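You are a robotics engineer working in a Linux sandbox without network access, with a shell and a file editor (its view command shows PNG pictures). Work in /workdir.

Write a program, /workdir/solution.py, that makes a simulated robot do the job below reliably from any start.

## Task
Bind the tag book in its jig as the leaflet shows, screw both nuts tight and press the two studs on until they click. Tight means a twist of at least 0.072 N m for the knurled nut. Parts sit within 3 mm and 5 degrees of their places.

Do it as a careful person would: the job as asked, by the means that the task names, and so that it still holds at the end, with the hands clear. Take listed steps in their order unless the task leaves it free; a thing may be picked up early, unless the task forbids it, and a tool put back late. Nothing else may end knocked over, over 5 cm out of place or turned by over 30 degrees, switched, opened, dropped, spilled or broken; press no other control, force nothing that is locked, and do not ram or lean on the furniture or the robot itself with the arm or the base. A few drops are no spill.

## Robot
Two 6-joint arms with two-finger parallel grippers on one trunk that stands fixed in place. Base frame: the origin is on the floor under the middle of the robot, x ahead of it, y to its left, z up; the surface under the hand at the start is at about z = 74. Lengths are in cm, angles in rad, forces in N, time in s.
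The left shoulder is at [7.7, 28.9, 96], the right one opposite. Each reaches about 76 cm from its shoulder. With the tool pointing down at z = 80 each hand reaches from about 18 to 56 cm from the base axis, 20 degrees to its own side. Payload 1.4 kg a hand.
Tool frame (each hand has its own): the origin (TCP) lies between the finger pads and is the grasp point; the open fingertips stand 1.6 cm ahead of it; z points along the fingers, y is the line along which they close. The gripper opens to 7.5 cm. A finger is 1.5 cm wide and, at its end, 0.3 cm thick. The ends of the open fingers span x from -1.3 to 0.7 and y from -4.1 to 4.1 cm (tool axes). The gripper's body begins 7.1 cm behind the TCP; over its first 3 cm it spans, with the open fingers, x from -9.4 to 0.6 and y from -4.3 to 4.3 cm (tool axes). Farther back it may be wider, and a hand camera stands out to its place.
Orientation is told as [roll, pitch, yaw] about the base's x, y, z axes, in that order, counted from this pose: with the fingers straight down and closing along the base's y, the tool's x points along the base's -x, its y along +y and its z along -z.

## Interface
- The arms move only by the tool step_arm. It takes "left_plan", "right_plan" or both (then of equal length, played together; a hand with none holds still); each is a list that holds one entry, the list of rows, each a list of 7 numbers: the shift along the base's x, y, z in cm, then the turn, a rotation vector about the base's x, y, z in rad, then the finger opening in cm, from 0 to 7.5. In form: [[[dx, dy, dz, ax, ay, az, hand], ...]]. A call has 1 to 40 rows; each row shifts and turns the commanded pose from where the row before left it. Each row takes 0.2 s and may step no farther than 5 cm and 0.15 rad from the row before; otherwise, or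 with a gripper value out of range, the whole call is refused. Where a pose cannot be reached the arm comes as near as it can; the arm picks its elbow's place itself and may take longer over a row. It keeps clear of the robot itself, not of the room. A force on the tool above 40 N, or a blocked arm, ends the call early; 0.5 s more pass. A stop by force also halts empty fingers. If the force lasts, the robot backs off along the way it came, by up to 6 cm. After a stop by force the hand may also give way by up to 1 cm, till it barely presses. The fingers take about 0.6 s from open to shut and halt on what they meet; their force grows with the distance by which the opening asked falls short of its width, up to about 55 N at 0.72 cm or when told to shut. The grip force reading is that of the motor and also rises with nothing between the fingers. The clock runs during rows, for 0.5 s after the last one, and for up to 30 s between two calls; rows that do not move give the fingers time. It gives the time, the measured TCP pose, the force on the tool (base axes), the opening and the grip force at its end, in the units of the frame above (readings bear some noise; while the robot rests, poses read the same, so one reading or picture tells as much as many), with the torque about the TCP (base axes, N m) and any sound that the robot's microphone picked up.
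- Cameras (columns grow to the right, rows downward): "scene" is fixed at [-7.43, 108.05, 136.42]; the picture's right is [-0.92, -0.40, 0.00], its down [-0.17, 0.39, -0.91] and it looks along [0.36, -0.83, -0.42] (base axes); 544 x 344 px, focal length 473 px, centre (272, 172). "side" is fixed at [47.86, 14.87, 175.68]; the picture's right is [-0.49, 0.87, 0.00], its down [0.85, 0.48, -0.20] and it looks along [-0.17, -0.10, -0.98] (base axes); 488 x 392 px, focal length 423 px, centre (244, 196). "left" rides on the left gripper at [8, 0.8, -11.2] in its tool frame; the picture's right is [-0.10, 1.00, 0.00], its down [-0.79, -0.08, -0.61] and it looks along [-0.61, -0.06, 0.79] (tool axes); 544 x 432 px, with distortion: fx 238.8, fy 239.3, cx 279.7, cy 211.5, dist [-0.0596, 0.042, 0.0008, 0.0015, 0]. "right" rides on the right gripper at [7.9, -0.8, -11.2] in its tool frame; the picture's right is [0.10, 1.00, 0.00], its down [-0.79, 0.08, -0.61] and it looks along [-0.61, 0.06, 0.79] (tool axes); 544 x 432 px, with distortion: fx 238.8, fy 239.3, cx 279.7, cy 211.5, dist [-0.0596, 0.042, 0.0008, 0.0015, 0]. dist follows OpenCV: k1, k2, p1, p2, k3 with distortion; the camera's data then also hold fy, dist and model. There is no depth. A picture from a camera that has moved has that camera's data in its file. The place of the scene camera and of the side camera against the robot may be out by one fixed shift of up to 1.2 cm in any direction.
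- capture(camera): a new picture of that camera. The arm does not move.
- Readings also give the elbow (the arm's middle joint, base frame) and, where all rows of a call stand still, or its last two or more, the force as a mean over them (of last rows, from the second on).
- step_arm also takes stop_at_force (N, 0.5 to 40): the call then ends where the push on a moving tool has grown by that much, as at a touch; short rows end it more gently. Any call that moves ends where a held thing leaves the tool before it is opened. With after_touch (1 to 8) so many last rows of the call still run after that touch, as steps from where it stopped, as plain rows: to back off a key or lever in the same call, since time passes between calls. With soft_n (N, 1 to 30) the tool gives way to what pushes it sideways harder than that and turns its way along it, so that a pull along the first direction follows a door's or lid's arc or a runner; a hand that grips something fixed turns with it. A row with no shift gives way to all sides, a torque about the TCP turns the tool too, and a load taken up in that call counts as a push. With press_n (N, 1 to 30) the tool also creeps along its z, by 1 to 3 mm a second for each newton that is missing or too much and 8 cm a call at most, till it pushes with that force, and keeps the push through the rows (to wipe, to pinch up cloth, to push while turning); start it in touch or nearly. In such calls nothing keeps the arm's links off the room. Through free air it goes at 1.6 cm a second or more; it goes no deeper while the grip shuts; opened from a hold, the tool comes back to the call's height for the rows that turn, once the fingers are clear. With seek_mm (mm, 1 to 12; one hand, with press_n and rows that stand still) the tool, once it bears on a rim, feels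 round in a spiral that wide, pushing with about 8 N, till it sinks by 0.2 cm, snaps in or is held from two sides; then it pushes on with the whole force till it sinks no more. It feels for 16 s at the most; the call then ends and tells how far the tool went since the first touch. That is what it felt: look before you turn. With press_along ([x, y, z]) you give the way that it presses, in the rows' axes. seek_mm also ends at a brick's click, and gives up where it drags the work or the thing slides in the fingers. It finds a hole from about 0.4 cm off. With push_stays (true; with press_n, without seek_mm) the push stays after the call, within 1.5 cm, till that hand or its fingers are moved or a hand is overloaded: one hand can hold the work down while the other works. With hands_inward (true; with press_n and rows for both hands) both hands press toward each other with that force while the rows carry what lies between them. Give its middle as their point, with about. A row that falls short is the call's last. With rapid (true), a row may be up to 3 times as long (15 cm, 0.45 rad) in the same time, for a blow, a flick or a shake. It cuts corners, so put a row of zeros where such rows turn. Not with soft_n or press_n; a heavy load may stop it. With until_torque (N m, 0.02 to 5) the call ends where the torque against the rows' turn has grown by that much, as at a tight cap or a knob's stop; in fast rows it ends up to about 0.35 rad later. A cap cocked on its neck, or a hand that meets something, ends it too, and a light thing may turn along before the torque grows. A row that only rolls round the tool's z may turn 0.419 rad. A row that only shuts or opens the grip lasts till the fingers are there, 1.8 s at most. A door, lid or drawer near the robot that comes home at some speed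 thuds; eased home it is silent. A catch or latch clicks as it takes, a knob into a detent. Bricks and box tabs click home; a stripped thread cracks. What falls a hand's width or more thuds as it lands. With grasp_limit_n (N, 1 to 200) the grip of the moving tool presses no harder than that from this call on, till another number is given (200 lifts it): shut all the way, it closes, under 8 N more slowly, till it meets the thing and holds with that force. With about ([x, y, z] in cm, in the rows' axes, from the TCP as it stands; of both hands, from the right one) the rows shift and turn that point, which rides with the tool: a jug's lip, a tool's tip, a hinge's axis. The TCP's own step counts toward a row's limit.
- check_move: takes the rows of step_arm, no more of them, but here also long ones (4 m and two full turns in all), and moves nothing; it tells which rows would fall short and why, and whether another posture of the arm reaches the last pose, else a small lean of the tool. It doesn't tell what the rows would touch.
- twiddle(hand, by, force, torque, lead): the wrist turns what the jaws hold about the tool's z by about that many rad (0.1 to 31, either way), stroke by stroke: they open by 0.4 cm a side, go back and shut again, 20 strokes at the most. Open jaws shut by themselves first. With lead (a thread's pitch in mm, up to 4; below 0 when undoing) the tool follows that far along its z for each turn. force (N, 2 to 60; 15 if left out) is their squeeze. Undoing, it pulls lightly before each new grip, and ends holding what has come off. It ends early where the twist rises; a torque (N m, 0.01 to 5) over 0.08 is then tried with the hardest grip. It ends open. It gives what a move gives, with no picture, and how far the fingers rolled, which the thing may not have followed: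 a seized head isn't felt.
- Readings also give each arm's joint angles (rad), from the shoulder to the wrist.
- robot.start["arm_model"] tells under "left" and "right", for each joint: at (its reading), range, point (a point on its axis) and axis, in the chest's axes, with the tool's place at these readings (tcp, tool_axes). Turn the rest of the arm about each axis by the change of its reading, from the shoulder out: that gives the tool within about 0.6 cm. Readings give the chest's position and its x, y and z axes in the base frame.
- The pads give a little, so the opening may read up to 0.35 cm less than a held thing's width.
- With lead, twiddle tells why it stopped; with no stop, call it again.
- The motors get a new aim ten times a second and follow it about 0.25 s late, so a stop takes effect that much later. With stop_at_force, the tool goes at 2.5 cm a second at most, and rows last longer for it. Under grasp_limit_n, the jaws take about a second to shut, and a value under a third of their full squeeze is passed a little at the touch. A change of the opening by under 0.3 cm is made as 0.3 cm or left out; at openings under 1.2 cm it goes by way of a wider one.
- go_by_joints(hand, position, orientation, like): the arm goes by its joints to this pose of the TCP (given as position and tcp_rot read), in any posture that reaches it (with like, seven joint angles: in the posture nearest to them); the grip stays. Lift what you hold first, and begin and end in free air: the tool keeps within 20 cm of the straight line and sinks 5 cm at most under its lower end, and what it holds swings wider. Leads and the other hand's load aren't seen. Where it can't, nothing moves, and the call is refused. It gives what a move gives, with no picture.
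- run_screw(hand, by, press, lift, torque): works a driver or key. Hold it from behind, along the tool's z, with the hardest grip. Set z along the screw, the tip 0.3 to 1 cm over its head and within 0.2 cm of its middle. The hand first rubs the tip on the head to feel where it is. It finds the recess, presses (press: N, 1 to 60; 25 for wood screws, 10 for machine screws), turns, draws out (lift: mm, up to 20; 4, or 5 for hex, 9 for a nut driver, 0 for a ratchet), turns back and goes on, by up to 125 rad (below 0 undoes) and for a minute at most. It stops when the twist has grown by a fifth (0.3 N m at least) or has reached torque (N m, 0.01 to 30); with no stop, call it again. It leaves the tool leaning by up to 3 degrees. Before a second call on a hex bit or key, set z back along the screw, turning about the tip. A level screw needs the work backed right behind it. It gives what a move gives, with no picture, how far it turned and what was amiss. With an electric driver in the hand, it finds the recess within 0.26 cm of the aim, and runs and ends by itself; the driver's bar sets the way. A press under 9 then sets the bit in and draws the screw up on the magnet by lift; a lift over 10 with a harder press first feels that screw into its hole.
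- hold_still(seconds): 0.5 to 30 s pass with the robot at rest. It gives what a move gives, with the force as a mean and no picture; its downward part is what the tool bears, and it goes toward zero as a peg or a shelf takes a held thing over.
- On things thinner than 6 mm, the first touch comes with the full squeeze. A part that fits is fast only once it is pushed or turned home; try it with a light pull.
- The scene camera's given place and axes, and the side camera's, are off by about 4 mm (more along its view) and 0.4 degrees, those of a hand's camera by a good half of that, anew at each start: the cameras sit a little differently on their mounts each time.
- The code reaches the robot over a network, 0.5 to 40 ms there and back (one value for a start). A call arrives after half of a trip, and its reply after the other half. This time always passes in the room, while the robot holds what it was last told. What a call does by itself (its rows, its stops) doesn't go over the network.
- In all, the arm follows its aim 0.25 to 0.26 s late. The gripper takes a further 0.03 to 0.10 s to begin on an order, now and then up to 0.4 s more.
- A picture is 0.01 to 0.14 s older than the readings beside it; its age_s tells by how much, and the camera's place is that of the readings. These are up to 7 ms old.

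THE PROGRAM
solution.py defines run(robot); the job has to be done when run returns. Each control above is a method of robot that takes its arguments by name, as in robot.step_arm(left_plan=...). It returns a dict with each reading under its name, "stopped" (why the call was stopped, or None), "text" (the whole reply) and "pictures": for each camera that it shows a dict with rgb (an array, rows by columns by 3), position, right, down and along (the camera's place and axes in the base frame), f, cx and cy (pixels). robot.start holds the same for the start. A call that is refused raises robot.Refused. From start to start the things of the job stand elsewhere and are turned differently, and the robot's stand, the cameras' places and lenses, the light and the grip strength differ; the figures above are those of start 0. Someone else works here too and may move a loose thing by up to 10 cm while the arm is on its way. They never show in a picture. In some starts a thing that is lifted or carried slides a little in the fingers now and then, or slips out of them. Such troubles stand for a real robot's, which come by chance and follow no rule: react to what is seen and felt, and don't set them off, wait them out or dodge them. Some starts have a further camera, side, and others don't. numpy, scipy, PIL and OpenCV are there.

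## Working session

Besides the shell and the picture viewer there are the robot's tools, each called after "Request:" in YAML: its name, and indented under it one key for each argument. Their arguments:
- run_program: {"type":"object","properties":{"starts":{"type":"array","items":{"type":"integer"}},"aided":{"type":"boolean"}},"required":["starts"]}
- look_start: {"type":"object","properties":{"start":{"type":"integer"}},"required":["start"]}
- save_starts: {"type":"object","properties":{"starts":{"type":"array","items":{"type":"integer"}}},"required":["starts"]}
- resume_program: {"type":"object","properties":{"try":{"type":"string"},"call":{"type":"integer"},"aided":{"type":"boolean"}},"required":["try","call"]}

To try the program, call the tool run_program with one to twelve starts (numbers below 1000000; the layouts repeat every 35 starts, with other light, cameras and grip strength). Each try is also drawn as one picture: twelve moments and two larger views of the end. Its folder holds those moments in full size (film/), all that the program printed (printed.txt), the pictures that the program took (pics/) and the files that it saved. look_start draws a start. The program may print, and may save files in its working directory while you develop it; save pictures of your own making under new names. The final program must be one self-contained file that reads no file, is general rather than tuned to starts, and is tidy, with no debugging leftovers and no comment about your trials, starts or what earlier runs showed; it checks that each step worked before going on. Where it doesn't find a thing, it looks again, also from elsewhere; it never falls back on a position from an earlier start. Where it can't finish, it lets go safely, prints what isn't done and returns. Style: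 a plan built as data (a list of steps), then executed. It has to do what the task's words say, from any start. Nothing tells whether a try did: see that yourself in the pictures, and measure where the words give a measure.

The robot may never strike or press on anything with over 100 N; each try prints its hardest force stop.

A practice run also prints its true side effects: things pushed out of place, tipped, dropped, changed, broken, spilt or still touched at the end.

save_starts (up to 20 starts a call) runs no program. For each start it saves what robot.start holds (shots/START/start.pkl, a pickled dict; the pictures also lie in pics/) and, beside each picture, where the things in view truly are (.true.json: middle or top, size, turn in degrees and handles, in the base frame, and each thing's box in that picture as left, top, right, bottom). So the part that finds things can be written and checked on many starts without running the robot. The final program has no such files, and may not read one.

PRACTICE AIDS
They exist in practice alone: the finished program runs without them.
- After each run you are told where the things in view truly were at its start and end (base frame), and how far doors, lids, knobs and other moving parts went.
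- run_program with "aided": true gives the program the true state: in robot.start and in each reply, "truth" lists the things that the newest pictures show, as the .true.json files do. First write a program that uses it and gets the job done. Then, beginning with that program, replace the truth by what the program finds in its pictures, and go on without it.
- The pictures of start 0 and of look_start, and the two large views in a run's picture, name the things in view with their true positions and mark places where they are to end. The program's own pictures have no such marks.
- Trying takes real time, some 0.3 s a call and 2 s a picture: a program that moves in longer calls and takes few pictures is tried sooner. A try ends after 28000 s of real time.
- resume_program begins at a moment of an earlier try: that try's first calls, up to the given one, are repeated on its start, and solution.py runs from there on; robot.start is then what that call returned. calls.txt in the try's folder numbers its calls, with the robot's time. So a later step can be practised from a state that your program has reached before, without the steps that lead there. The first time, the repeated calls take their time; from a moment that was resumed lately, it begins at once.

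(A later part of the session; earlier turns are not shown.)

```bash
cd /workdir/tools; python3 ev.py 023:0 380 470 | cut -c1-120 | grep -v inspect | head -12; echo; python3 ev.py 023:16 249 465 | cut -c1-120 | grep -v inspect | awk 'NR<22 || NR>44'
```

```text
  380 CONFIRM front cover [ 0.6  0.1  1.2 -2.9 -3.8 -1. ] [0.96, 0.93]
== 380 screw the far nut tight
  383 fit_loose nut 0.97/60 0.17 [53.44, 25.49, 74.4] [1, -2, -1, 0, 0, 0]
  388 fit_loose nut 0.85/52 0.17 [52.73, -14.57, 73.89] [4, 1, -7, 0, 0, 0]
  393 fit_loose nut 0.00/0 0.03 [46.96, 1.17, 74.81] [0, 0, 0, 0, 0, 0]
  412 fit_loose nut 0.87/54 0.13 [52.79, -14.54, 73.82] [-3, -1, -5, 0, 0, 0]
  417 fit_loose nut 0.95/59 0.14 [53.45, 25.47, 74.39] [1, -1, -1, 0, 0, 0]
  436 fit_loose nut 0.84/52 0.14 [52.73, -14.58, 73.92] [-4, -2, -4, 0, 0, 0]
  441 fit_loose nut 0.97/60 0.16 [53.38, 25.47, 74.46] [-2, 2, -1, 0, 0, 0]
  460 fit_loose nut 0.89/54 0.12 [52.76, -14.56, 73.84] [-4, -1, -4, 0, 0, 0]
  460 trouble {'wall': '1798336965.6029193', 'cpu': '45.043487157', 'text': 'the nut could not be picked up'}

  249 CONFIRM spacer bar [  0.4  -0.5   0.  -12.4   2.9  -2.5] [0.96, 0.76]
== 249 thread the gold page
  252 fit_loose gold page 0.96/195 0.32 [36.18, 18.32, 75.07] [-3, -2, -1, -9, 19, 1]
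  259 take_hold PAGE 0.96/190  [36.17, 18.31, 75.06] [0, 0, 0, 1, 1, -3]
  262 check_load PAGE 0.63/107  [36.29, 18.42, 84.14] [0, 2, -1, 28, -4, 1]
  262 check_load PAGE 0.73/123  [36.29, 18.5, 84.2] [0, 2, 0, 36, -4, 2]
  265 check_load PAGE 0.76/127  [47.19, -4.4, 80.88] [0, 0, 0, -1, 0, 0]
  265 line_up JIG 0.93/186  [47.21, -4.42, 74.95] [-1, 0, -1, 5, -1, 0]
  271 PECK gold page False calls 6 rubs 4 [ 2.4 -0.4 -0.2  9.3  9.4 -2.5]
  273 check_load PAGE 0.76/128  [47.56, -4.6, 81.12] [0, 0, 0, 0, -1, 1]
  273 line_up JIG 0.87/202  [47.37, -4.35, 75.05] [2, 1, 1, -4, 8, 2]
  283 PECK gold page False calls 10 rubs 4 [ 2.7 -4.  -1.2 25.2 -7.6 -7.7]
  285 check_load PAGE 0.78/131  [47.86, -4.85, 81.02] [0, 0, 0, 0, 2, -1]
  285 line_up JIG 0.91/210  [47.27, -4.39, 75.02] [-1, 0, 0, 4, -4, -1]
  287 check_load PAGE 0.74/124  [47.25, -4.49, 80.73] [0, 0, 0, 0, 0, 1]
  287 line_up JIG 0.91/181  [47.27, -4.41, 75.02] [0, 0, 0, -1, -2, -2]
  296 PECK gold page False calls 9 rubs 4 [-2.1 -1.8 -0.7 -1.5 19.8 -1.5]
  298 check_load PAGE 0.76/128  [47.14, -4.73, 81.62] [0, 0, 0, 1, -1, -1]
  298 line_up JIG 0.90/225  [47.38, -4.3, 75.02] [1, 1, 0, 1, -1, 5]
  300 check_load PAGE 0.75/126  [47.27, -4.1, 80.92] [0, 0, 0, -1, -2, 2]
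  300 line_up JIG 0.93/182  [47.26, -4.36, 75.02] [-1, -1, 0, 0, -2, -3]
  390 check_load PAGE 0.77/130  [47.08, -4.62, 81.1] [0, 0, 0, 2, 1, 1]
  390 line_up JIG 0.89/195  [47.26, -4.42, 75.02] [0, 0, 0, 1, -1, 1]
  405 PECK gold page False calls 15 rubs 4 [-1.5 -1.6 -1.  -0.8 -1.6 -6.6]
  407 check_load PAGE 0.77/130  [47.21, -4.93, 81.68] [0, 0, 0, 1, -2, 0]
  407 line_up JIG 0.94/226  [47.29, -4.37, 75.01] [0, 1, 0, 0, -3, 3]
  409 check_load PAGE 0.76/127  [47.68, -4.7, 82.16] [0, 0, 0, 1, 1, 1]
  409 line_up JIG 0.94/236  [47.26, -4.41, 74.95] [0, 0, -1, -1, 1, -2]
  411 check_load PAGE 0.77/129  [47.19, -4.31, 81.03] [0, 0, 0, -2, -1, -1]
  411 line_up JIG 0.94/193  [47.18, -4.38, 74.94] [-1, 0, 0, 1, 0, 0]
  420 PECK gold page False calls 9 rubs 4 [-3.6  2.3  0.4 11.  21.3  1.3]
  422 check_load PAGE 0.77/129  [47.06, -4.32, 80.98] [0, 0, 0, 1, 0, 1]
  422 line_up JIG 0.91/186  [47.28, -4.44, 75.05] [1, -1, 1, 1, 0, -1]
  436 PECK gold page True calls 14 rubs 3 [-0.1  1.7 -4.5 26.8  7.1 -0.4]
  455 PECK gold page True calls 19 rubs 8 [-0.4  0.7 -3.7 -2.8 57.5  3.8]
  460 CONFIRM gold page [ 0.7  0.   1.  -4.   0.2 -0.1] [0.9, 0.88]
== 460 thread the fourth spacer bar
  463 fit_loose spacer bar 0.59/13 0.06 [47.3, -4.66, 74.7] [0, -8, 3, 0, 4, 58]
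  463 trouble {'wall': '1798337120.791552', 'cpu': '18.279962068', 'text': 'the left arm cannot reach [47. -4. 85.]'}
```

```bash
cd /workdir && ls && wc -l src/* && cat build.sh && cat src/00_head.py src/10_geometry.py src/20_shapes.py src/25_kinds.py
```

```text
__pycache__
build.sh
exp
old
pics
runs
shots
solution.py
src
start0
tools
v
    5 src/00_head.py
   72 src/10_geometry.py
  170 src/20_shapes.py
   62 src/25_kinds.py
  191 src/30_picture.py
  248 src/40_arm.py
   38 src/45_grasps.py
  251 src/50_hand.py
  385 src/60_job.py
 1422 total
#!/bin/bash
# usage: build.sh [python lines]  -> dev build
cd /workdir; (cat src/[0-6]*.py exp/dev.py; for l in "$@"; do echo "$l"; done) > solution.py; python3 -m py_compile solution.py && wc -l solution.py
"""Bind the tag book."""
import cv2
import numpy as np
from scipy.optimize import least_squares
from scipy.spatial.transform import Rotation


# ---------------------------------------------------------------- geometry

X, Y, Z = np.eye(3)
DOWN = np.diag([-1.0, 1.0, -1.0])       # tool axes with the fingers straight down


def rotation(vector):
    return cv2.Rodrigues(np.asarray(vector, float).reshape(3, 1))[0]


def rotation_vector(matrix):
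    return Rotation.from_matrix(matrix).as_rotvec()


def frame(origin=(0, 0, 0), axes=np.eye(3)):
    pose = np.eye(4)
    pose[:3, :3], pose[:3, 3] = axes, origin
    return pose


def upright(origin, yaw=0.0):
    return frame(origin, rotation(yaw * Z))


def inverse(pose):
    return frame(-pose[:3, :3].T @ pose[:3, 3], pose[:3, :3].T)


def carry(pose, points):
    return np.asarray(points, float) @ pose[:3, :3].T + pose[:3, 3]


def nudge(twist):
    """The small motion for a twist (shift, then rotation vector)."""
    return frame(twist[:3], rotation(twist[3:]))


def twist_of(pose):
    return np.r_[pose[:3, 3], rotation_vector(pose[:3, :3])]


def shifted(pose, by):
    return frame(pose[:3, 3] + by, pose[:3, :3])


def difference(goal, pose):
    """Shift and turn, in the common outer axes, that take pose to goal."""
    return np.r_[goal[:3, 3] - pose[:3, 3], rotation_vector(goal[:3, :3] @ pose[:3, :3].T)]


def between(first, second, share):
    step = share * difference(second, first)
    return frame(first[:3, 3] + step[:3], rotation(step[3:]) @ first[:3, :3])


def yaw_of(pose):
    return np.arctan2(pose[1, 0] - pose[0, 1], pose[0, 0] + pose[1, 1])


def lean_of(pose):
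    return np.arccos(np.clip(pose[2, 2], -1, 1))


def unit(vectors):
    return vectors / (np.linalg.norm(vectors, axis=-1, keepdims=True) + 1e-12)


def attitude(yaw, tilt):
    """Tool axes: tilted about the closing line (positive raises the camera), then turned about the vertical."""
    return rotation(yaw * Z) @ rotation(tilt * Y) @ DOWN


# ---------------------------------------------------------------- shapes
# An edge is sampled as rows of (point, direction).

def line(start, end, spacing=0.25):
    start, end = np.array(start, float), np.array(end, float)
    length = np.linalg.norm(end - start)
    margin = min(0.2, length / 3) / length
    shares = np.linspace(margin, 1 - margin, max(2, int(length / spacing)))[:, None]
    return np.hstack([start + shares * (end - start), 0 * shares + unit(end - start)])


def oval(x, y, z, half_x, half_y=None, count=24):
    half_y = half_y or half_x
    angle = (np.arange(count) + 0.5) * 2 * np.pi / count
    along = unit(np.c_[-half_x * np.sin(angle), half_y * np.cos(angle), 0 * angle])
    return np.c_[x + half_x * np.cos(angle), y + half_y * np.sin(angle), z + 0 * angle, along]


class Prism:
    """An upright convex solid; its corners run anticlockwise."""

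    def __init__(self, corners, foot, top, show=("top", "foot")):
        self.corners, self.foot, self.top, self.show = np.array(corners, float), foot, top, show
        ahead = np.roll(self.corners, -1, axis=0)
        outward = unit((ahead - self.corners)[:, ::-1] * [1, -1])
        self.normals = np.vstack([np.c_[outward, np.zeros(len(outward))], Z, -Z])
        self.levels = np.r_[(outward * self.corners).sum(1), top, -foot]
        sides = [line([*a, top], [*b, top]) for a, b in zip(self.corners, ahead) if show]
        self.rim = np.vstack(sides) if sides else np.zeros((0, 6))

    def hides(self, points, eye, margin):
        """Which points the solid, grown by margin, hides from the eye."""
        room = self.levels + margin - self.normals @ eye
        rate = (points - eye) @ self.normals.T
        with np.errstate(divide="ignore", invalid="ignore"):
            share = room / rate
        enter = np.where(rate < 0, share, 0).max(1)
        leave = np.where(rate >= 0, share, 1).min(1)
        return enter < np.minimum(leave, 1)

    def edges(self, eye, focal):
        """The edges that face the eye and stand apart from each other in its picture."""
        sight = eye - self.rim[:, :3]
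        distance = np.linalg.norm(sight, axis=1)
        outward = np.cross(self.rim[:, 3:], Z)
        side_px = (self.top - self.foot) * focal * (sight * outward).sum(1) / distance ** 2
        found = [self.rim[(side_px < 0.4) | (side_px > 2.5)]] if "top" in self.show else []
        if "foot" in self.show:
            found.append(self.rim[side_px > 2.5] - [0, 0, self.top - self.foot, 0, 0, 0])
        return found


class Drum(Prism):
    """An upright cylinder; its brim is the near half of its top edge."""

    def __init__(self, x, y, radius, foot, top, show=("top", "foot", "flanks")):
        super().__init__(oval(x, y, 0, radius, count=16)[:, :2], foot, top, ())
        self.middle, self.radius, self.show = np.array([x, y]), radius, show
        self.rim = oval(x, y, top, radius, count=32)

    def edges(self, eye, focal):
        found = super().edges(eye, focal)
        towards = eye[:2] - self.middle
        if "brim" in self.show:
            found.append(self.rim[(self.rim[:, :2] - self.middle) @ towards > 0])
        away = np.linalg.norm(towards)
        if "flanks" in self.show and away > 0.25 * abs(eye[2] - self.top) + self.radius:
            for angle in np.arctan2(towards[1], towards[0]) + np.arccos(self.radius / away) * np.array([1, -1]):
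                x, y = self.middle + self.radius * np.array([np.cos(angle), np.sin(angle)])
                found.append(line([x, y, self.foot], [x, y, self.top], 0.15))
        return found


class Dome:
    """The cap of a ball on the upright axis."""

    def __init__(self, radius, foot, top):
        self.foot, self.ball = foot, (radius ** 2 + (top - foot) ** 2) / (2 * (top - foot))
        self.middle, self.rim = (top - self.ball) * Z, oval(0, 0, foot, radius, count=32)

    def hides(self, points, eye, margin):
        sight = unit(eye - points)
        along = np.maximum(0, ((self.middle - points) * sight).sum(1))
        nearest = points + along[:, None] * sight
        return (np.linalg.norm(nearest - self.middle, axis=1) < self.ball + margin / 6) & (nearest[:, 2] > self.foot)

    def edges(self, eye, focal):
        sight, share = unit(eye - self.middle), self.ball / np.linalg.norm(eye - self.middle)
        across = unit(np.cross(Z, sight))
        axes = np.array([across, np.cross(sight, across), sight])
        ring = oval(0, 0, share * self.ball, self.ball * np.sqrt(1 - share ** 2), count=40)
        ring = np.hstack([self.middle + ring[:, :3] @ axes, ring[:, 3:] @ axes])
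        return [self.rim, ring[ring[:, 2] > self.foot]]


def block(x0, x1, y0, y1, foot, top, show=("top", "foot")):
    return Prism([(x0, y0), (x1, y0), (x1, y1), (x0, y1)], foot, top, show)


class Shape:
    """Solids and flat marks that move as one."""

    def __init__(self, solids, marks=()):
        self.solids, self.marks = list(solids), list(marks)

    def hides(self, points, eye, margin):
        return np.any([solid.hides(points, eye, margin) for solid in self.solids], axis=0)

    def edges(self, eye, focal):
        found = np.vstack([edge for solid in self.solids for edge in solid.edges(eye, focal)] + self.marks)
        return found[~self.hides(found[:, :3], eye, -0.03)]


# Frames: the jig's origin is on its plate midway between the posts; that of a page or bar is on its underside
# midway between the holes; y points from the tag's tip to its holes. Round parts have it in the middle of the foot.
TABLE, TRAY, PLATE = 74.0, 74.6, 75.4
POST_X, POST_TOP, THREAD = 1.9, 5.7, 0.9
BACK, SHEET, BAR, WIDTH = 0.4, 0.3, 0.8, 5.6
MIDDLE_PIN, TIP_PIN, PIN_TOP = -5.0, -9.2, 0.9
TAG = [(-2.8, 0.9), (-2.8, -10.3), (-1.6, -11.5), (1.6, -11.5), (2.8, -10.3), (2.8, 0.9)]


def holes(z):
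    return [oval(x, 0, z, 0.27, count=10) for x in (-POST_X, POST_X)]


def button(z):
    return Drum(0, -9.1, 1.1, z, z + 0.74, ("top",))


JIG = Shape([block(-4.6, 4.6, -13.5, 2.9, -1.04, 0),
             block(2.85, 3.4, -8.8, -0.8, 0, 0.32, ("top",)), block(-3.4, -2.85, -8.8, -0.8, 0, 0.32, ("top",)),
             block(-1.4, 1.4, 0.95, 1.52, 0, 0.32, ("top",)), block(-1.4, 1.4, -12.12, -11.55, 0, 0.32, ("top",)),
             Prism(TAG, 0, BACK, ()), button(BACK)]
            + [Drum(x, 0, 0.23, BACK, POST_TOP - 0.15, ("flanks",)) for x in (-POST_X, POST_X)],
            [oval(0, -5.0, BACK, 2.0, 1.3, 40)])
PAGE = Shape([Prism(TAG, 0, SHEET), button(SHEET)], holes(SHEET))
COVER = Shape([Prism(TAG, 0, SHEET)] + [Drum(0, y, 0.24, SHEET, 0.8, ("flanks",)) for y in (MIDDLE_PIN, TIP_PIN)],
              holes(SHEET) + [oval(x, TIP_PIN, SHEET, 0.66, count=16) for x in (-1.5, 1.5)]
              + [oval(1.53 * np.cos(a), MIDDLE_PIN + 1.53 * np.sin(a), SHEET, 0.2, count=6)
                 for a in np.arange(16) * np.pi / 8])
SPACER = Shape([block(-2.8, 2.8, -0.7, 0.7, 0, BAR)], holes(BAR))
NUT = Shape([Drum(0, 0, 0.75, 0, 1.14, ("foot", "flanks")), Dome(0.75, 1.14, 1.53)])
ROSE = Shape([Drum(0, 0, 1.26, 0, 0.92, ("brim", "foot", "flanks"))])
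JEWEL = Shape([Drum(0, 0, 0.9, 0, 0.85), Dome(0.745, 0.85, 1.4)])

# A finger's outline in the tool frame, y counted outward from its pad: down its back, over its tip, up its slant.
FINGER = np.array([(0.64, 1.80, -3.74), (0.65, 1.13, -2.17), (0.63, 0.74, -1.21), (0.62, 0.53, 0.08),
                   (0.63, 0.25, 1.53), (0.54, 0.02, 1.55), (-0.39, 0.01, 1.52), (-0.64, 0.01, 1.38),
                   (-1.68, 0.00, 0.16), (-2.59, 0.06, -0.83), (-4.12, 0.17, -2.53)])
FINGER_ROOT = np.array([(0.65, 3.0, -6.0), (0.65, 3.0, -7.3), (0.65, 0.0, -7.3), (-7.0, 0.0, -5.6)])
GRIPPER_BODY = np.array([(0.7, -9.0, -6.3), (0.7, 9.0, -6.3), (-9.0, 9.0, -7.0), (-9.0, -9.0, -7.0),
                         (-4.0, -9.0, -14.0), (-4.0, 9.0, -14.0)])


def finger_points(points, opening, side):
    return (points + [0, opening / 2, 0]) * [1, side, 1]


class Fingers:
    """The outline of both fingers as the hand's own camera sees it."""

    def __init__(self, opening):
        chains = [finger_points(FINGER, opening, side) for side in (-1, 1)]
        self.outline = np.vstack([line(a, b, 0.15) for chain in chains for a, b in zip(chain, chain[1:])])

    def edges(self, eye, focal):
        return self.outline


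# ---------------------------------------------------------------- kinds of thing

CELL = 0.25                             # of the plan views in which things are looked for


def tints(rgb):
    """Redness, blueness and brightness, on scales that a change of light only shifts."""
    logs = np.log(np.maximum(rgb, 0) + 8.0)
    return np.stack([logs[..., 0] - logs[..., 1], logs[..., 2] - logs[..., 1], logs.mean(-1)], -1)


def disc(radius, y=0.0):
    return oval(0, y, 0, radius)[:, :2]


class Kind:
    """A kind of thing. Its face is an outline seen from above, less a gap; its tint is counted from the table's."""

    def __init__(self, name, shape, tint, height, width, outline=None, gap=None, tint_spread=0.07):
        self.name, self.shape, self.tint, self.height, self.width = name, shape, np.array(tint), height, width
        self.round, self.tint_spread = outline is None, tint_spread
        self.outline, self.gap = disc(width / 2) if self.round else np.array(outline), gap
        self.middle = np.r_[(self.outline.min(0) + self.outline.max(0)) / 2, 0]
        self.radius = np.linalg.norm(self.outline - self.middle[:2], axis=1).max()
        cells = np.argwhere(self.stencil(0)[0])
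        self.face = np.c_[(cells - cells.max(0) / 2 - cells.min(0) / 2) * CELL + self.middle[:2], [height] * len(cells)]

    def likeness(self, tint):
        """From 0 to 1; a thing in shadow is darker, but keeps its hue."""
        off = tint - self.tint
        shade = off[..., 2] / np.where(off[..., 2] > 0, 0.2, 0.45)
        return np.exp(-0.5 * ((off[..., :2] ** 2).sum(-1) / self.tint_spread ** 2 + shade ** 2))

    def stencil(self, yaw):
        """The cells of a plan view that the face covers, and those of a band round it."""
        half = int(self.radius / CELL) + 5
        face = np.zeros((2 * half + 1, 2 * half + 1), np.uint8)
        for corners, value in ((self.outline, 1), (self.gap, 0)):
            if corners is not None:
                cells = (corners - self.middle[:2]) @ rotation(yaw * Z)[:2, :2].T / CELL + half
                cv2.fillPoly(face, [np.round(16 * cells[:, ::-1]).astype(np.int32)], value, shift=4)
        narrow, wide = (cv2.getStructuringElement(cv2.MORPH_ELLIPSE, (size, size)) for size in (3, 9))
        band = cv2.dilate(face, wide) - cv2.dilate(face, narrow)
        return cv2.erode(face, narrow).astype(np.float32), band.astype(np.float32)


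def page(name, tint):
    return Kind(name, PAGE, tint, SHEET, WIDTH, TAG, disc(1.1, -9.1))


BINDING_JIG = Kind("jig", JIG, (-0.13, 0.21, -0.43), 0, 9.2, JIG.solids[0].corners, np.array(TAG))
SPACER_BAR = Kind("spacer bar", SPACER, (0.17, -0.02, -0.85), BAR, WIDTH, SPACER.solids[0].corners, tint_spread=0.1)
PINK_PAGE = page("pink page", (0.23, 0.24, 0.05))
CREAM_PAGE = page("cream page", (-0.02, 0.04, 0.11))
GOLD_PAGE = page("gold page", (0.11, -0.34, -0.16))
FRONT_COVER = Kind("front cover", COVER, (-0.64, 0.18, -0.33), SHEET, WIDTH, TAG, tint_spread=0.15)
KNURLED_NUT = Kind("nut", NUT, (0.08, -0.28, -0.2), 1.14, 1.5, tint_spread=0.11)
ROSE_STUD = Kind("rose stud", ROSE, (0.73, 0.18, -1.22), 0.92, 2.8, tint_spread=0.18)
JEWEL_STUD = Kind("jewel stud", JEWEL, (-0.24, 0.58, -0.57), 1.1, 1.8, tint_spread=0.16)
PARTS = [SPACER_BAR, PINK_PAGE, CREAM_PAGE, GOLD_PAGE, FRONT_COVER, KNURLED_NUT, ROSE_STUD, JEWEL_STUD]
```

```bash
cd /workdir && cat src/30_picture.py
```

```text
# ---------------------------------------------------------------- pictures

EDGE_NOISE = 0.6        # px; covers the errors that neighbouring samples share


class Fit:
    """A shape's pose, with the share and the number of its edge points that the picture backs."""

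    def __init__(self, pose, information=np.zeros((6, 6)), backed=0.0, count=0):
        self.pose, self.information, self.backed, self.count = pose, information, backed, count


class Picture:
    """One picture of a hand camera."""

    def __init__(self, data, camera=np.eye(4)):
        self.rgb, self.camera, self.table_tint = data["rgb"].astype(np.float32), camera, None
        self.height, self.width = self.rgb.shape[:2]
        self.focal = np.array([data["f"], data.get("fy", data["f"])])
        self.centre = np.array([data["cx"], data["cy"]]) - 0.5
        self.distortion = np.array(data.get("dist", np.zeros(5)), float)
        self.blind = np.zeros(self.rgb.shape[:2], np.uint8)
        smooth = cv2.GaussianBlur(self.rgb, (0, 0), 0.9)
        self.slopes = cv2.Sobel(smooth, -1, 1, 0) / 8, cv2.Sobel(smooth, -1, 0, 1) / 8

    def project(self, points):
        depth = np.maximum(points[..., 2], 0.5)
        x, y = points[..., 0] / depth, points[..., 1] / depth
        k1, k2, p1, p2, k3 = self.distortion
        r = np.minimum(x * x + y * y, 3.0)
        gain = 1 + r * (k1 + r * (k2 + r * k3))
        return self.centre + self.focal * np.stack([x * gain + 2 * p1 * x * y + p2 * (r + 2 * x * x),
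                                                    y * gain + p1 * (r + 2 * y * y) + 2 * p2 * x * y], -1)

    def sample(self, pixels):
        pixels = pixels.astype(np.float32)
        return cv2.remap(self.rgb, pixels[..., 0], pixels[..., 1], cv2.INTER_CUBIC, borderMode=cv2.BORDER_REPLICATE)

    def blank_gripper(self, mount, opening):
        """Mark the pixels that the hand's own fingers and body cover."""
        finger = np.vstack([FINGER[4:], FINGER[:4]])
        for points in [GRIPPER_BODY] + [finger_points(part, opening, side) for side in (-1, 1)
                                        for part in (finger[[0, 1, 2, 3, 4, 9, 10]],
                                                     np.vstack([FINGER[[1, 2, 8, 10]], FINGER_ROOT]))]:
            pixels = self.project(carry(inverse(mount), points))
            cv2.fillConvexPoly(self.blind, cv2.convexHull(np.round(pixels).astype(np.int32)), 1)
        self.blind = cv2.dilate(self.blind, cv2.getStructuringElement(cv2.MORPH_ELLIPSE, (7, 7)))

    def shows(self, pixels, border=4):
        column, row = np.moveaxis(np.round(pixels).astype(int), -1, 0)
        inside = (column >= border) & (column < self.width - border) & (row >= border) & (row < self.height - border)
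        return inside & (self.blind[row * inside, column * inside] == 0)

    def outline(self, shape, pose, others=()):
        """The shape's visible edge points, their pixels and the normals of the edges there."""
        edges = shape.edges(inverse(pose)[:3, 3], self.focal[0])
        points = carry(pose, edges[:, :3])
        pixels = self.project(points)
        seen = self.shows(pixels) & (points[:, 2] > 2)
        for other, its_pose in others:
            back = inverse(its_pose)
            seen &= ~other.hides(carry(back, points), back[:3, 3], 0.12)
        along = self.project(points + 0.01 * edges[:, 3:] @ pose[:3, :3].T) - pixels
        return edges[seen, :3], pixels[seen], unit(along[seen])[:, ::-1] * [1, -1]

    def align(self, shape, pose, others, reach):
        """Slide the outline over the picture; gives the best mean edge strength and the pose there."""
        points, pixels, normals = self.outline(shape, pose, others)
        if len(points) < 12:
            return 0.0, pose
        every = max(1, len(points) // 200)
        pixels, normals = pixels[::every], normals[::every]
        shifts = np.mgrid[-reach:reach + 1, -reach:reach + 1].reshape(2, -1).T
        column, row = np.moveaxis(np.round(pixels).astype(int) + shifts[:, None], -1, 0)
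        column, row = np.clip(column, 0, self.width - 1), np.clip(row, 0, self.height - 1)
        across = self.slopes[0][row, column] * normals[:, :1] + self.slopes[1][row, column] * normals[:, 1:]
        strength = np.sqrt((across ** 2).sum(-1))
        scores = (strength / (strength + 6) * (1 - self.blind[row, column])).mean(1)
        scores *= 1 - 0.08 * (shifts ** 2).sum(1) / max(reach, 1) ** 2
        best = scores.argmax()
        depth = carry(pose, points)[:, 2].mean()
        return scores[best], shifted(pose, np.r_[shifts[best] * depth / self.focal, 0])

    def edge_offsets(self, pixels, normals, reach):
        """How far along each normal the nearest clear edge lies, and whether there is one."""
        steps = np.arange(-reach - 1, reach + 1.01, 0.5)
        track = pixels[:, None] + steps[:, None] * normals[:, None]
        aside = 0.7 * normals[:, None, ::-1] * [1, -1]
        profile = (self.sample(track) + self.sample(track + aside) + self.sample(track - aside)) / 3
        slope = np.linalg.norm(profile[:, 2:] - profile[:, :-2], axis=2)
        before, here, after = slope[:, :-2], slope[:, 1:-1], slope[:, 2:]
        steps = steps[2:-2]
        worth = (here >= before) * (here >= after) * here / (here + 12) * np.exp(-0.5 * (steps / reach) ** 2)
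        best = np.arange(len(pixels)), worth.argmax(1)
        fine = 0.25 * (before[best] - after[best]) / np.minimum(before[best] - 2 * here[best] + after[best], -1e-6)
        return steps[best[1]] + np.clip(fine, -0.5, 0.5), (worth[best] > 0) & (here[best] > 6)

    def refine(self, shape, pose, guess, spread, others, reaches):
        """Draw a pose, in the camera's frame, onto the picture's edges."""
        prior = np.diag(1 / np.square(spread))
        result = Fit(pose)
        for reach in reaches:
            points, pixels, normals = self.outline(shape, pose, others)
            if len(points) < 12:
                return Fit(pose)
            offsets, clear = self.edge_offsets(pixels, normals, reach)
            rates = np.stack([((self.project(carry(pose @ nudge(1e-4 * axis), points)) - pixels) * normals).sum(1)
                              for axis in np.eye(6)], 1) / 1e-4
            astray, step = twist_of(inverse(guess) @ pose), np.zeros(6)
            for scale in (reach / 2, reach / 4, reach / 5):
                weights = clear / (1 + ((offsets - rates @ step) / scale) ** 2) ** 2 / EDGE_NOISE ** 2
                information = rates.T @ (weights[:, None] * rates)
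                step = np.linalg.solve(information + prior, rates.T @ (weights * offsets) - prior @ astray)
            pose = pose @ nudge(step)
            good = clear & (np.abs(offsets - rates @ step) < 0.6)
            result = Fit(pose, information, good.mean(), int(good.sum()))
        return result

    def fit(self, shape, expected, spread, reach, others=(), turns=(0,)):
        """Find a shape within reach pixels of its expected pose. spread: how far that may be out, along and
        about its own axes. others: (shape, pose) of what may hide it. turns: of the first guesses."""
        back = inverse(self.camera)
        guess, others = back @ expected, [(other, back @ pose) for other, pose in others]
        start = max((self.align(shape, guess @ upright((0, 0, 0), turn), others, reach) for turn in turns),
                    key=lambda aligned: aligned[0])[1]
        reaches = (6, 5, 4, 3, 2.5, 2, 2, 1.5, 1.5) if reach > 8 else (3, 2.5, 2, 2, 1.5, 1.5)
        fit = self.refine(shape, start, guess, spread, others, reaches)
        fit.pose = self.camera @ fit.pose
        return fit

    def tints_at(self, points):
        """The tints at a grid of points, and which of them the picture shows."""
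        seen = carry(inverse(self.camera), points)
        pixels = self.project(seen)
        return tints(self.sample(pixels)), self.shows(pixels) & (seen[..., 2] > 3)

    def plan_view(self, area, height):
        """A level grid over an area (least and greatest x and y), with its tints and which of them show."""
        x, y = np.mgrid[area[0]:area[1]:CELL, area[2]:area[3]:CELL]
        points = np.stack([x, y, 0 * x + height], -1)
        return (points, *self.tints_at(points))

    def common_tint(self, area):
        """The tint of the well-lit table."""
        _, found, shown = self.plan_view(area, TABLE)
        found = found[shown]
        return np.median(found[found[:, 2] > np.median(found[:, 2])], axis=0)

    def resembles(self, kind, pose):
        """How well the face of a thing at this pose has the tint of its kind."""
        found, shown = self.tints_at(carry(pose, kind.face)[None])
        return kind.likeness(found[shown] - self.table_tint).mean() if shown.mean() > 0.25 else 0.0

    def candidates(self, kind, area, level):
        """Poses at which a face of the kind's size and tint stands out from what is round it, the best first."""
        points, found, shown = self.plan_view(area, level + kind.height)
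        shown = shown.astype(np.float32)
        alike = (kind.likeness(found - self.table_tint) * shown).astype(np.float32)
        best, best_yaw = np.zeros(shown.shape), np.zeros(shown.shape)
        for yaw in [0] if kind.round else np.arange(0, np.pi, 0.8 / kind.radius):
            face, band = kind.stencil(yaw)
            face_sum, face_shown, band_sum, band_shown = (
                cv2.filter2D(image, -1, stencil / stencil.sum(), borderType=cv2.BORDER_CONSTANT)
                for stencil in (face, band) for image in (alike, shown))
            score = face_sum / np.maximum(face_shown, 0.7) - band_sum / np.maximum(band_shown, 0.3)
            best_yaw, best = np.where(score > best, yaw, best_yaw), np.maximum(score, best)
        for _ in range(5):
            cell = np.unravel_index(best.argmax(), best.shape)
            if best[cell] < 0.15:
                return
            yield upright(points[cell] - kind.height * Z, best_yaw[cell])
            best[np.linalg.norm(points - points[cell], axis=-1) < max(2.5, 0.7 * kind.radius)] = 0

    def fit_loose(self, kind, expected, reach, others=()):
        """Fit a thing that lies somewhere near its expected pose; backed is 0 if it has the wrong tint."""
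        spread = [1.5, 1.5, 0.3, 0.003, 0.003, 0.003] if kind.round else [1.5, 1.5, 1, 0.04, 0.04, 0.15]
        fit = self.fit(kind.shape, expected, spread, reach, others, (0,) if kind.round else (-0.05, 0, 0.05))
        fit.alike = self.resembles(kind, fit.pose)
        fit.backed *= fit.alike > 0.25
        return fit

    def search(self, kind, area, level, others=()):
        """The fits of all things of a kind that stand in an area at about this level, the best first."""
        fits = []
        for middle in self.candidates(kind, area, level):
            ends = (0,) if kind.round or kind is SPACER_BAR else (0, np.pi)
            fits.append(max((self.fit_loose(kind, middle @ upright((0, 0, 0), end) @ frame(-kind.middle), 9, others)
                             for end in ends), key=lambda fit: fit.backed))
        return sorted(fits, key=lambda fit: -fit.backed)
```

```bash
cd /workdir && cat src/40_arm.py src/45_grasps.py
```

```text
# ---------------------------------------------------------------- arms

MOVING = [0, 1, 3, 4, 5, 6]                                 # the joints that exist, out of the seven readings
FRICTION = np.array([5, 25, 11, 10, 13, 8]) * 1e-3         # how far its aim must lead a joint to move it
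BACKLASH = np.array([27, 5, 0, 0, 5, 10]) * 1e-4             # how far a link trails its motor
SPARE = np.array([0.1, 0.1, 0.33, 0.09, 0.1, 0.07])         # kept free at the ends of each joint's range
STIFFNESS = np.array([100, 100, 100, 7, 7, 7])              # N m per rad of lead
FINEST = np.array([1, 1, 1, 1, 1.2, 3]) * 1e-3              # smaller turns are left out
WRIST, LIFT_AND_WRIST = [3, 4, 5], [1, 3, 4, 5]
OPEN = 7.5


class Interrupted(Exception):
    """A move ended early, or what was expected is not there."""


class Arm:
    """One arm, steered joint by joint so that friction and the errors of its readings can be allowed for."""

    def __init__(self, robot, side):
        self.robot, self.side = robot, side
        model = robot.start["arm_model"][side]
        chest = frame(robot.start["chest position"], np.array(robot.start["chest axes"]).T)
        self.zero, self.limits = np.array(model["at"])[MOVING], np.array(model["range"])[MOVING].T
        self.points = carry(chest, np.array(model["point"])[MOVING])
        self.axes = unit(np.array(model["axis"])[MOVING] @ chest[:3, :3].T)
        self.rest = chest @ frame(model["tcp"], Rotation.from_matrix(np.array(model["tool_axes"]).T).as_matrix())
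        self.offsets = np.zeros(6)                          # true joint angles less their readings
        self.links = np.array(robot.start[side + "_joint angles"])[MOVING]      # the readings, less backlash
        self.lead = np.c_[np.zeros(6), FRICTION]            # per joint: middle and half width of its dead band
        self.doubt = np.array([np.diag([f, 0.25 * f]) ** 2 for f in FRICTION])
        self.read(robot.start)
        self.aim, self.grip = self.joints.copy(), OPEN

    def forward(self, angles, rates=False):
        link, axes, points = np.eye(4), [], []
        for axis, point, angle in zip(self.axes, self.points, angles - self.zero):
            axes.append(link[:3, :3] @ axis)
            points.append(carry(link, point))
            turn = rotation(angle * axis)
            link = link @ frame(point - turn @ point, turn)
        pose = link @ self.rest
        return (pose, np.vstack([np.cross(axes, pose[:3, 3] - points).T, np.transpose(axes)])) if rates else pose

    def solve(self, pose, near=None):
        """Joint angles for a pose, or None."""
        angles = np.array([self.zero[0], 0.8, 1.2, 1.0, 1.57, 0.0] if near is None else near)
        weights = np.array([1, 1, 1, 20, 20, 20])
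        for _ in range(40):
            reached, rates = self.forward(angles, True)
            error, rates = difference(pose, reached) * weights, rates * weights[:, None]
            if np.linalg.norm(error) < 1e-3:
                return angles
            step = np.linalg.solve(rates.T @ rates + 0.2 * np.eye(6), rates.T @ error)
            angles = angles + step * min(1, 0.4 / np.abs(step).max())
            angles[2] = max(angles[2], 0.2)
        return None

    def room(self, *poses):
        """The least angle that any joint has to spare at these poses; negative if one is out of reach."""
        least, angles = np.inf, None
        for pose in poses:
            angles = self.solve(pose, angles)
            if angles is None:
                return -1.0
            read = angles - self.offsets
            least = min(least, (np.minimum(read - self.limits[0], self.limits[1] - read) - SPARE).min())
        return least

    def read(self, reply):
        """Take in a reply; its pose sharpens its coarse joint readings."""
        pose = frame(reply[self.side + "_position"],
                     Rotation.from_euler("xyz", reply[self.side + "_tcp_rot"]).as_matrix() @ DOWN)
        coarse = np.array(reply[self.side + "_joint angles"])[MOVING]
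        reached, rates = self.forward(coarse, True)
        weights = np.array([0.1, 0.1, 0.1, 1, 1, 1])
        rates, error = rates * weights[:, None], difference(pose, reached) * weights
        self.joints = coarse + np.linalg.solve(rates.T @ rates + np.eye(6), rates.T @ error)
        self.links = np.clip(self.links, self.joints - BACKLASH, self.joints + BACKLASH)
        self.reply, self.opening = reply, reply[self.side + "_opening"]

    @property
    def angles(self):
        return self.links + self.offsets

    @property
    def pose(self):
        return self.forward(self.angles)

    def send(self, aims, grip=None, still=1, **options):
        """Command these motor angles one row after the other."""
        self.grip = self.grip if grip is None else grip
        poses, rows = [self.forward(aim) for aim in [self.aim, *aims]], []
        for before, after in zip(poses, poses[1:]):
            step = difference(after, before)
            count = int(max(np.linalg.norm(step[:3]) / 4.9, np.linalg.norm(step[3:]) / 0.147)) + 1
            rows += [[*map(float, step / count), self.grip]] * count
        rows += [[0, 0, 0, 0, 0, 0, self.grip]] * still
        self.aim = aims[-1] if len(aims) else self.aim
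        for first in range(0, len(rows), 40):
            self.read(self.robot.step_arm(**{self.side + "_plan": [rows[first:first + 40]]}, **options))
            if self.reply["stopped"]:
                self.aim = self.joints
                raise Interrupted(f"the {self.side} arm stopped: {self.reply['stopped']}")

    def follow(self, path, grip=None, still=1, free=True, push=0.0, **options):
        """Lead the joints through these true angles. A move in free air also teaches their friction."""
        began, way, aims = self.joints, np.zeros(6), []
        last = self.angles
        for angles in path:
            moves = np.abs(angles - last) > 4e-4
            way, last = np.where(moves, np.sign(angles - last), way), np.where(moves, angles, last)
            led = angles - self.offsets + self.lead[:, 0] + way * (self.lead[:, 1] + BACKLASH)
            aims.append(np.where(way, led + (self.leads_for(-push * Z, angles) if push else 0), self.aim))
        self.send(aims, grip, still, **options)
        if free:
            self.learn(way, self.joints - began)

    def learn(self, way, moved):
        self.doubt[:, 0, 0] += (0.001 + 0.02 * min(np.linalg.norm(moved), 0.5)) ** 2
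        for joint in np.flatnonzero(way * moved > 0.003):
            rates = np.array([1, way[joint]])
            surprise = self.aim[joint] - self.joints[joint] - rates @ self.lead[joint]
            gain = self.doubt[joint] @ rates / (rates @ self.doubt[joint] @ rates + 0.003 ** 2)
            self.lead[joint] += gain * surprise
            self.doubt[joint] -= np.outer(gain, rates @ self.doubt[joint])
        self.lead[:, 1] = np.clip(self.lead[:, 1], 0.4 * FRICTION, 1.8 * FRICTION)

    def reach(self, pose, near=None):
        angles = self.solve(pose, near)
        if angles is None:
            raise Interrupted(f"the {self.side} arm cannot reach {pose[:3, 3].round()}")
        return angles

    def shares(self, pose, turn, speed):
        """Shares of the way for each row of a move that starts and ends gently."""
        distance = np.linalg.norm(pose[:3, 3] - self.pose[:3, 3])
        count = int(1.5 * max(distance / speed, turn / 0.13)) + 2
        return (1 - np.cos(np.linspace(0, np.pi, count + 1)[1:])) / 2

    def slide(self, pose, speed=1.5, **options):
        """Move the tool along a straight line."""
        began, path = self.pose, [self.angles]
        for share in self.shares(pose, np.linalg.norm(difference(pose, began)[3:]), speed):
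            path.append(self.reach(between(began, pose, share), path[-1]))
        self.follow(path[1:], **options)

    def swing(self, pose, speed=4.0, **options):
        """Move far by the joints, while the tool's height changes evenly."""
        first, last, path = self.angles, self.reach(pose), []
        low, high = self.pose[2, 3], pose[2, 3]
        for share in self.shares(pose, np.abs(last - first).max(), speed):
            angles = first + share * (last - first)
            passed = self.forward(angles)
            level = self.solve(shifted(passed, (low + share * (high - low) - passed[2, 3]) * Z), angles)
            path.append(angles if level is None else level)
        self.follow(path, **options)

    def fine_steps(self, pose, joints, height=0.5):
        """The turns of these joints that best take the tool to a pose; its tilt gives way."""
        weights = np.array([1, 1, height, 0.5, 0.5, 5])
        reached, rates = self.forward(self.angles, True)
        steps = np.zeros(6)
        steps[joints] = np.linalg.lstsq((rates * weights[:, None])[:, joints], difference(pose, reached) * weights,
                                        rcond=None)[0]
        return steps

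    def creep(self, pose, joints, height=0.5, free=True):
        self.step_by(self.fine_steps(pose, joints, height), free)

    def step_by(self, steps, free=True):
        """One short step of the joints. Each is first loaded almost to where it starts to move."""
        steps = steps * (np.abs(steps) > FINEST)
        way, began = np.sign(steps), self.joints
        loaded = (self.aim - self.joints - self.lead[:, 0]) * way
        primed = self.aim + way * np.maximum(0, 0.8 * self.lead[:, 1] - loaded)
        self.send([(self.aim + primed) / 2, primed, primed + 0.4 * steps, primed + 0.8 * steps], still=2)
        if free:
            self.learn(way, self.joints - began)

    def settle(self, pose, within=0.05, height=0.1, tries=8):
        """Creep up on a pose with the joints that move most finely."""
        for _ in range(tries):
            error = difference(pose, self.pose)
            level = abs(error[2]) < height
            if level and np.linalg.norm(error[[0, 1, 5]] * [1, 1, 4]) < within:
                return
            self.creep(pose, WRIST, 0) if level else self.creep(pose, LIFT_AND_WRIST)

    def leads_for(self, force, angles=None):
        """How far their aims must lead the joints for the tool to push with this force."""
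        return self.forward(self.angles if angles is None else angles, True)[1][:3].T @ force / 100 / STIFFNESS

    def borne(self):
        """The downward push that the lifting joint has beyond its friction."""
        return (self.aim[1] - self.joints[1] - self.lead[1].sum()) / self.leads_for(-Z)[1]

    def sink(self, pose, push=2.5):
        """Lower the tool to a pose in short steps that keep to its line. False if something bears it before."""
        for _ in range(30):
            gap = self.pose[2, 3] - pose[2, 3]
            if gap < 0.05:
                return True
            if self.borne() > push:
                break
            self.creep(shifted(pose, max(0, gap - 0.25) * Z), LIFT_AND_WRIST, free=False)
        return False

    def bearing(self, pose, push):
        """Aims that press straight down with this push and draw the wrist toward the line through the pose."""
        aim = self.joints + self.lead[:, 0] + self.leads_for(-push * Z) + self.fine_steps(pose, WRIST, 0)
        aim[1] += self.lead[1, 1]
        return aim

    def rub(self, pose, heading, push, side):
        """Bear down and rub once to and fro across the line through the pose."""
        middle = self.bearing(pose, push)
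        stroke = self.leads_for(side * np.array([np.cos(heading), np.sin(heading), 0])) * [0, 0, 0, 1, 1, 1]
        stroke += FRICTION * np.tanh(stroke / 0.01)
        self.send([middle + share * stroke for share in (0.5, 1, 1, 0, -0.5, -1, -1, 0)])

    def relax(self):
        """Take the load off all joints."""
        self.send([self.joints + self.lead[:, 0]], still=0)

    def landing(self, height):
        """Where the tool comes to this height if the lifting joint alone moves."""
        reached, rates = self.forward(self.angles, True)
        return self.forward(self.angles + np.eye(6)[1] * (height - reached[2, 3]) / rates[2, 1])

    def take_aim(self, pose, within=0.035, tries=10):
        """Turn the wrist till the lifting joint alone would land the tool on a pose. Gives the miss that is left."""
        for left in range(tries, -1, -1):
            miss = np.linalg.norm(difference(pose, self.landing(pose[2, 3]))[[0, 1, 5]] * [1, 1, 2])
            if miss < within * (2 - left / tries) or not left:
                return miss
            self.step_by(self.fine_steps(pose, LIFT_AND_WRIST, 1) * [0, 0, 0, 1, 1, 1])

    def hoist(self, height):
        """Raise or lower the tool by the lifting joint alone; the other joints rest on their friction."""
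        reached, rates = self.forward(self.angles, True)
        step = (height - reached[2, 3]) / rates[2, 1]
        rest = self.joints + self.lead[:, 0]
        loaded = rest + np.eye(6)[1] * np.sign(step) * self.lead[1, 1]
        shares = np.linspace(0, 1, 2 + int(abs(step) / 0.003))
        self.send([loaded + np.eye(6)[1] * share * step for share in shares], still=2)


# ---------------------------------------------------------------- grasps
# A grasp is the tool's pose in the frame of the part.

PAD = np.array([(x, 0, z) for x in np.arange(-2.5, 0.65, 0.1) for z in np.arange(-0.45, 1.6, 0.1)
                if x > -0.5 - 0.85 * (1.55 - z)])
HULL = np.array([(x, y, z) for x, z in ((9.8, -9.8), (11.3, -11.8)) for y in (-3, 0, 3)]           # the camera
                + [(x, y, -7.1) for x in (-9.4, -4.5, 0.6) for y in (-4.3, 0, 4.3)])                # the body


def pinch(kind, yaw, tilt, along=0.0):
    """The grasp that centres the pads on a part, this far along it. The angles are in degrees."""
    axes = attitude(np.radians(yaw), np.radians(tilt))
    pad = PAD @ axes.T
    lift = (-0.2 if kind.height == SHEET else 0.25) - pad[:, 2].min()
    middle = pad[pad[:, 2] + lift < kind.height].mean(0)
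    return frame([-middle[0], along - middle[1], lift], axes)


def fitting_grasps(kind):
    """The grasps in which a part can go into the book, the best first."""
    if kind.round:
        return [pinch(kind, 0, tilt) for tilt in range(-15, -50, -5)]
    return [pinch(kind, 90 * np.sign(tilt), tilt) for tilt in (-20, -25, -30, 20, 25, 30, -35, -40, 35, -45)]


def carrying_grasps(kind):
    """The grasps in which a part can be moved from one place on the table to another."""
    tilts = (-20, -25, -15, -30, -10, -35, -40, 0, 10, 20)
    if kind.round:
        return [pinch(kind, 0, tilt) for tilt in tilts]
    return [pinch(kind, yaw, tilt, kind.middle[1]) for tilt in tilts for yaw in (90, -90)]


def fingertip(pose):
    """The height of the fingers' lowest point."""
    return carry(pose, PAD)[:, 2].min()
```

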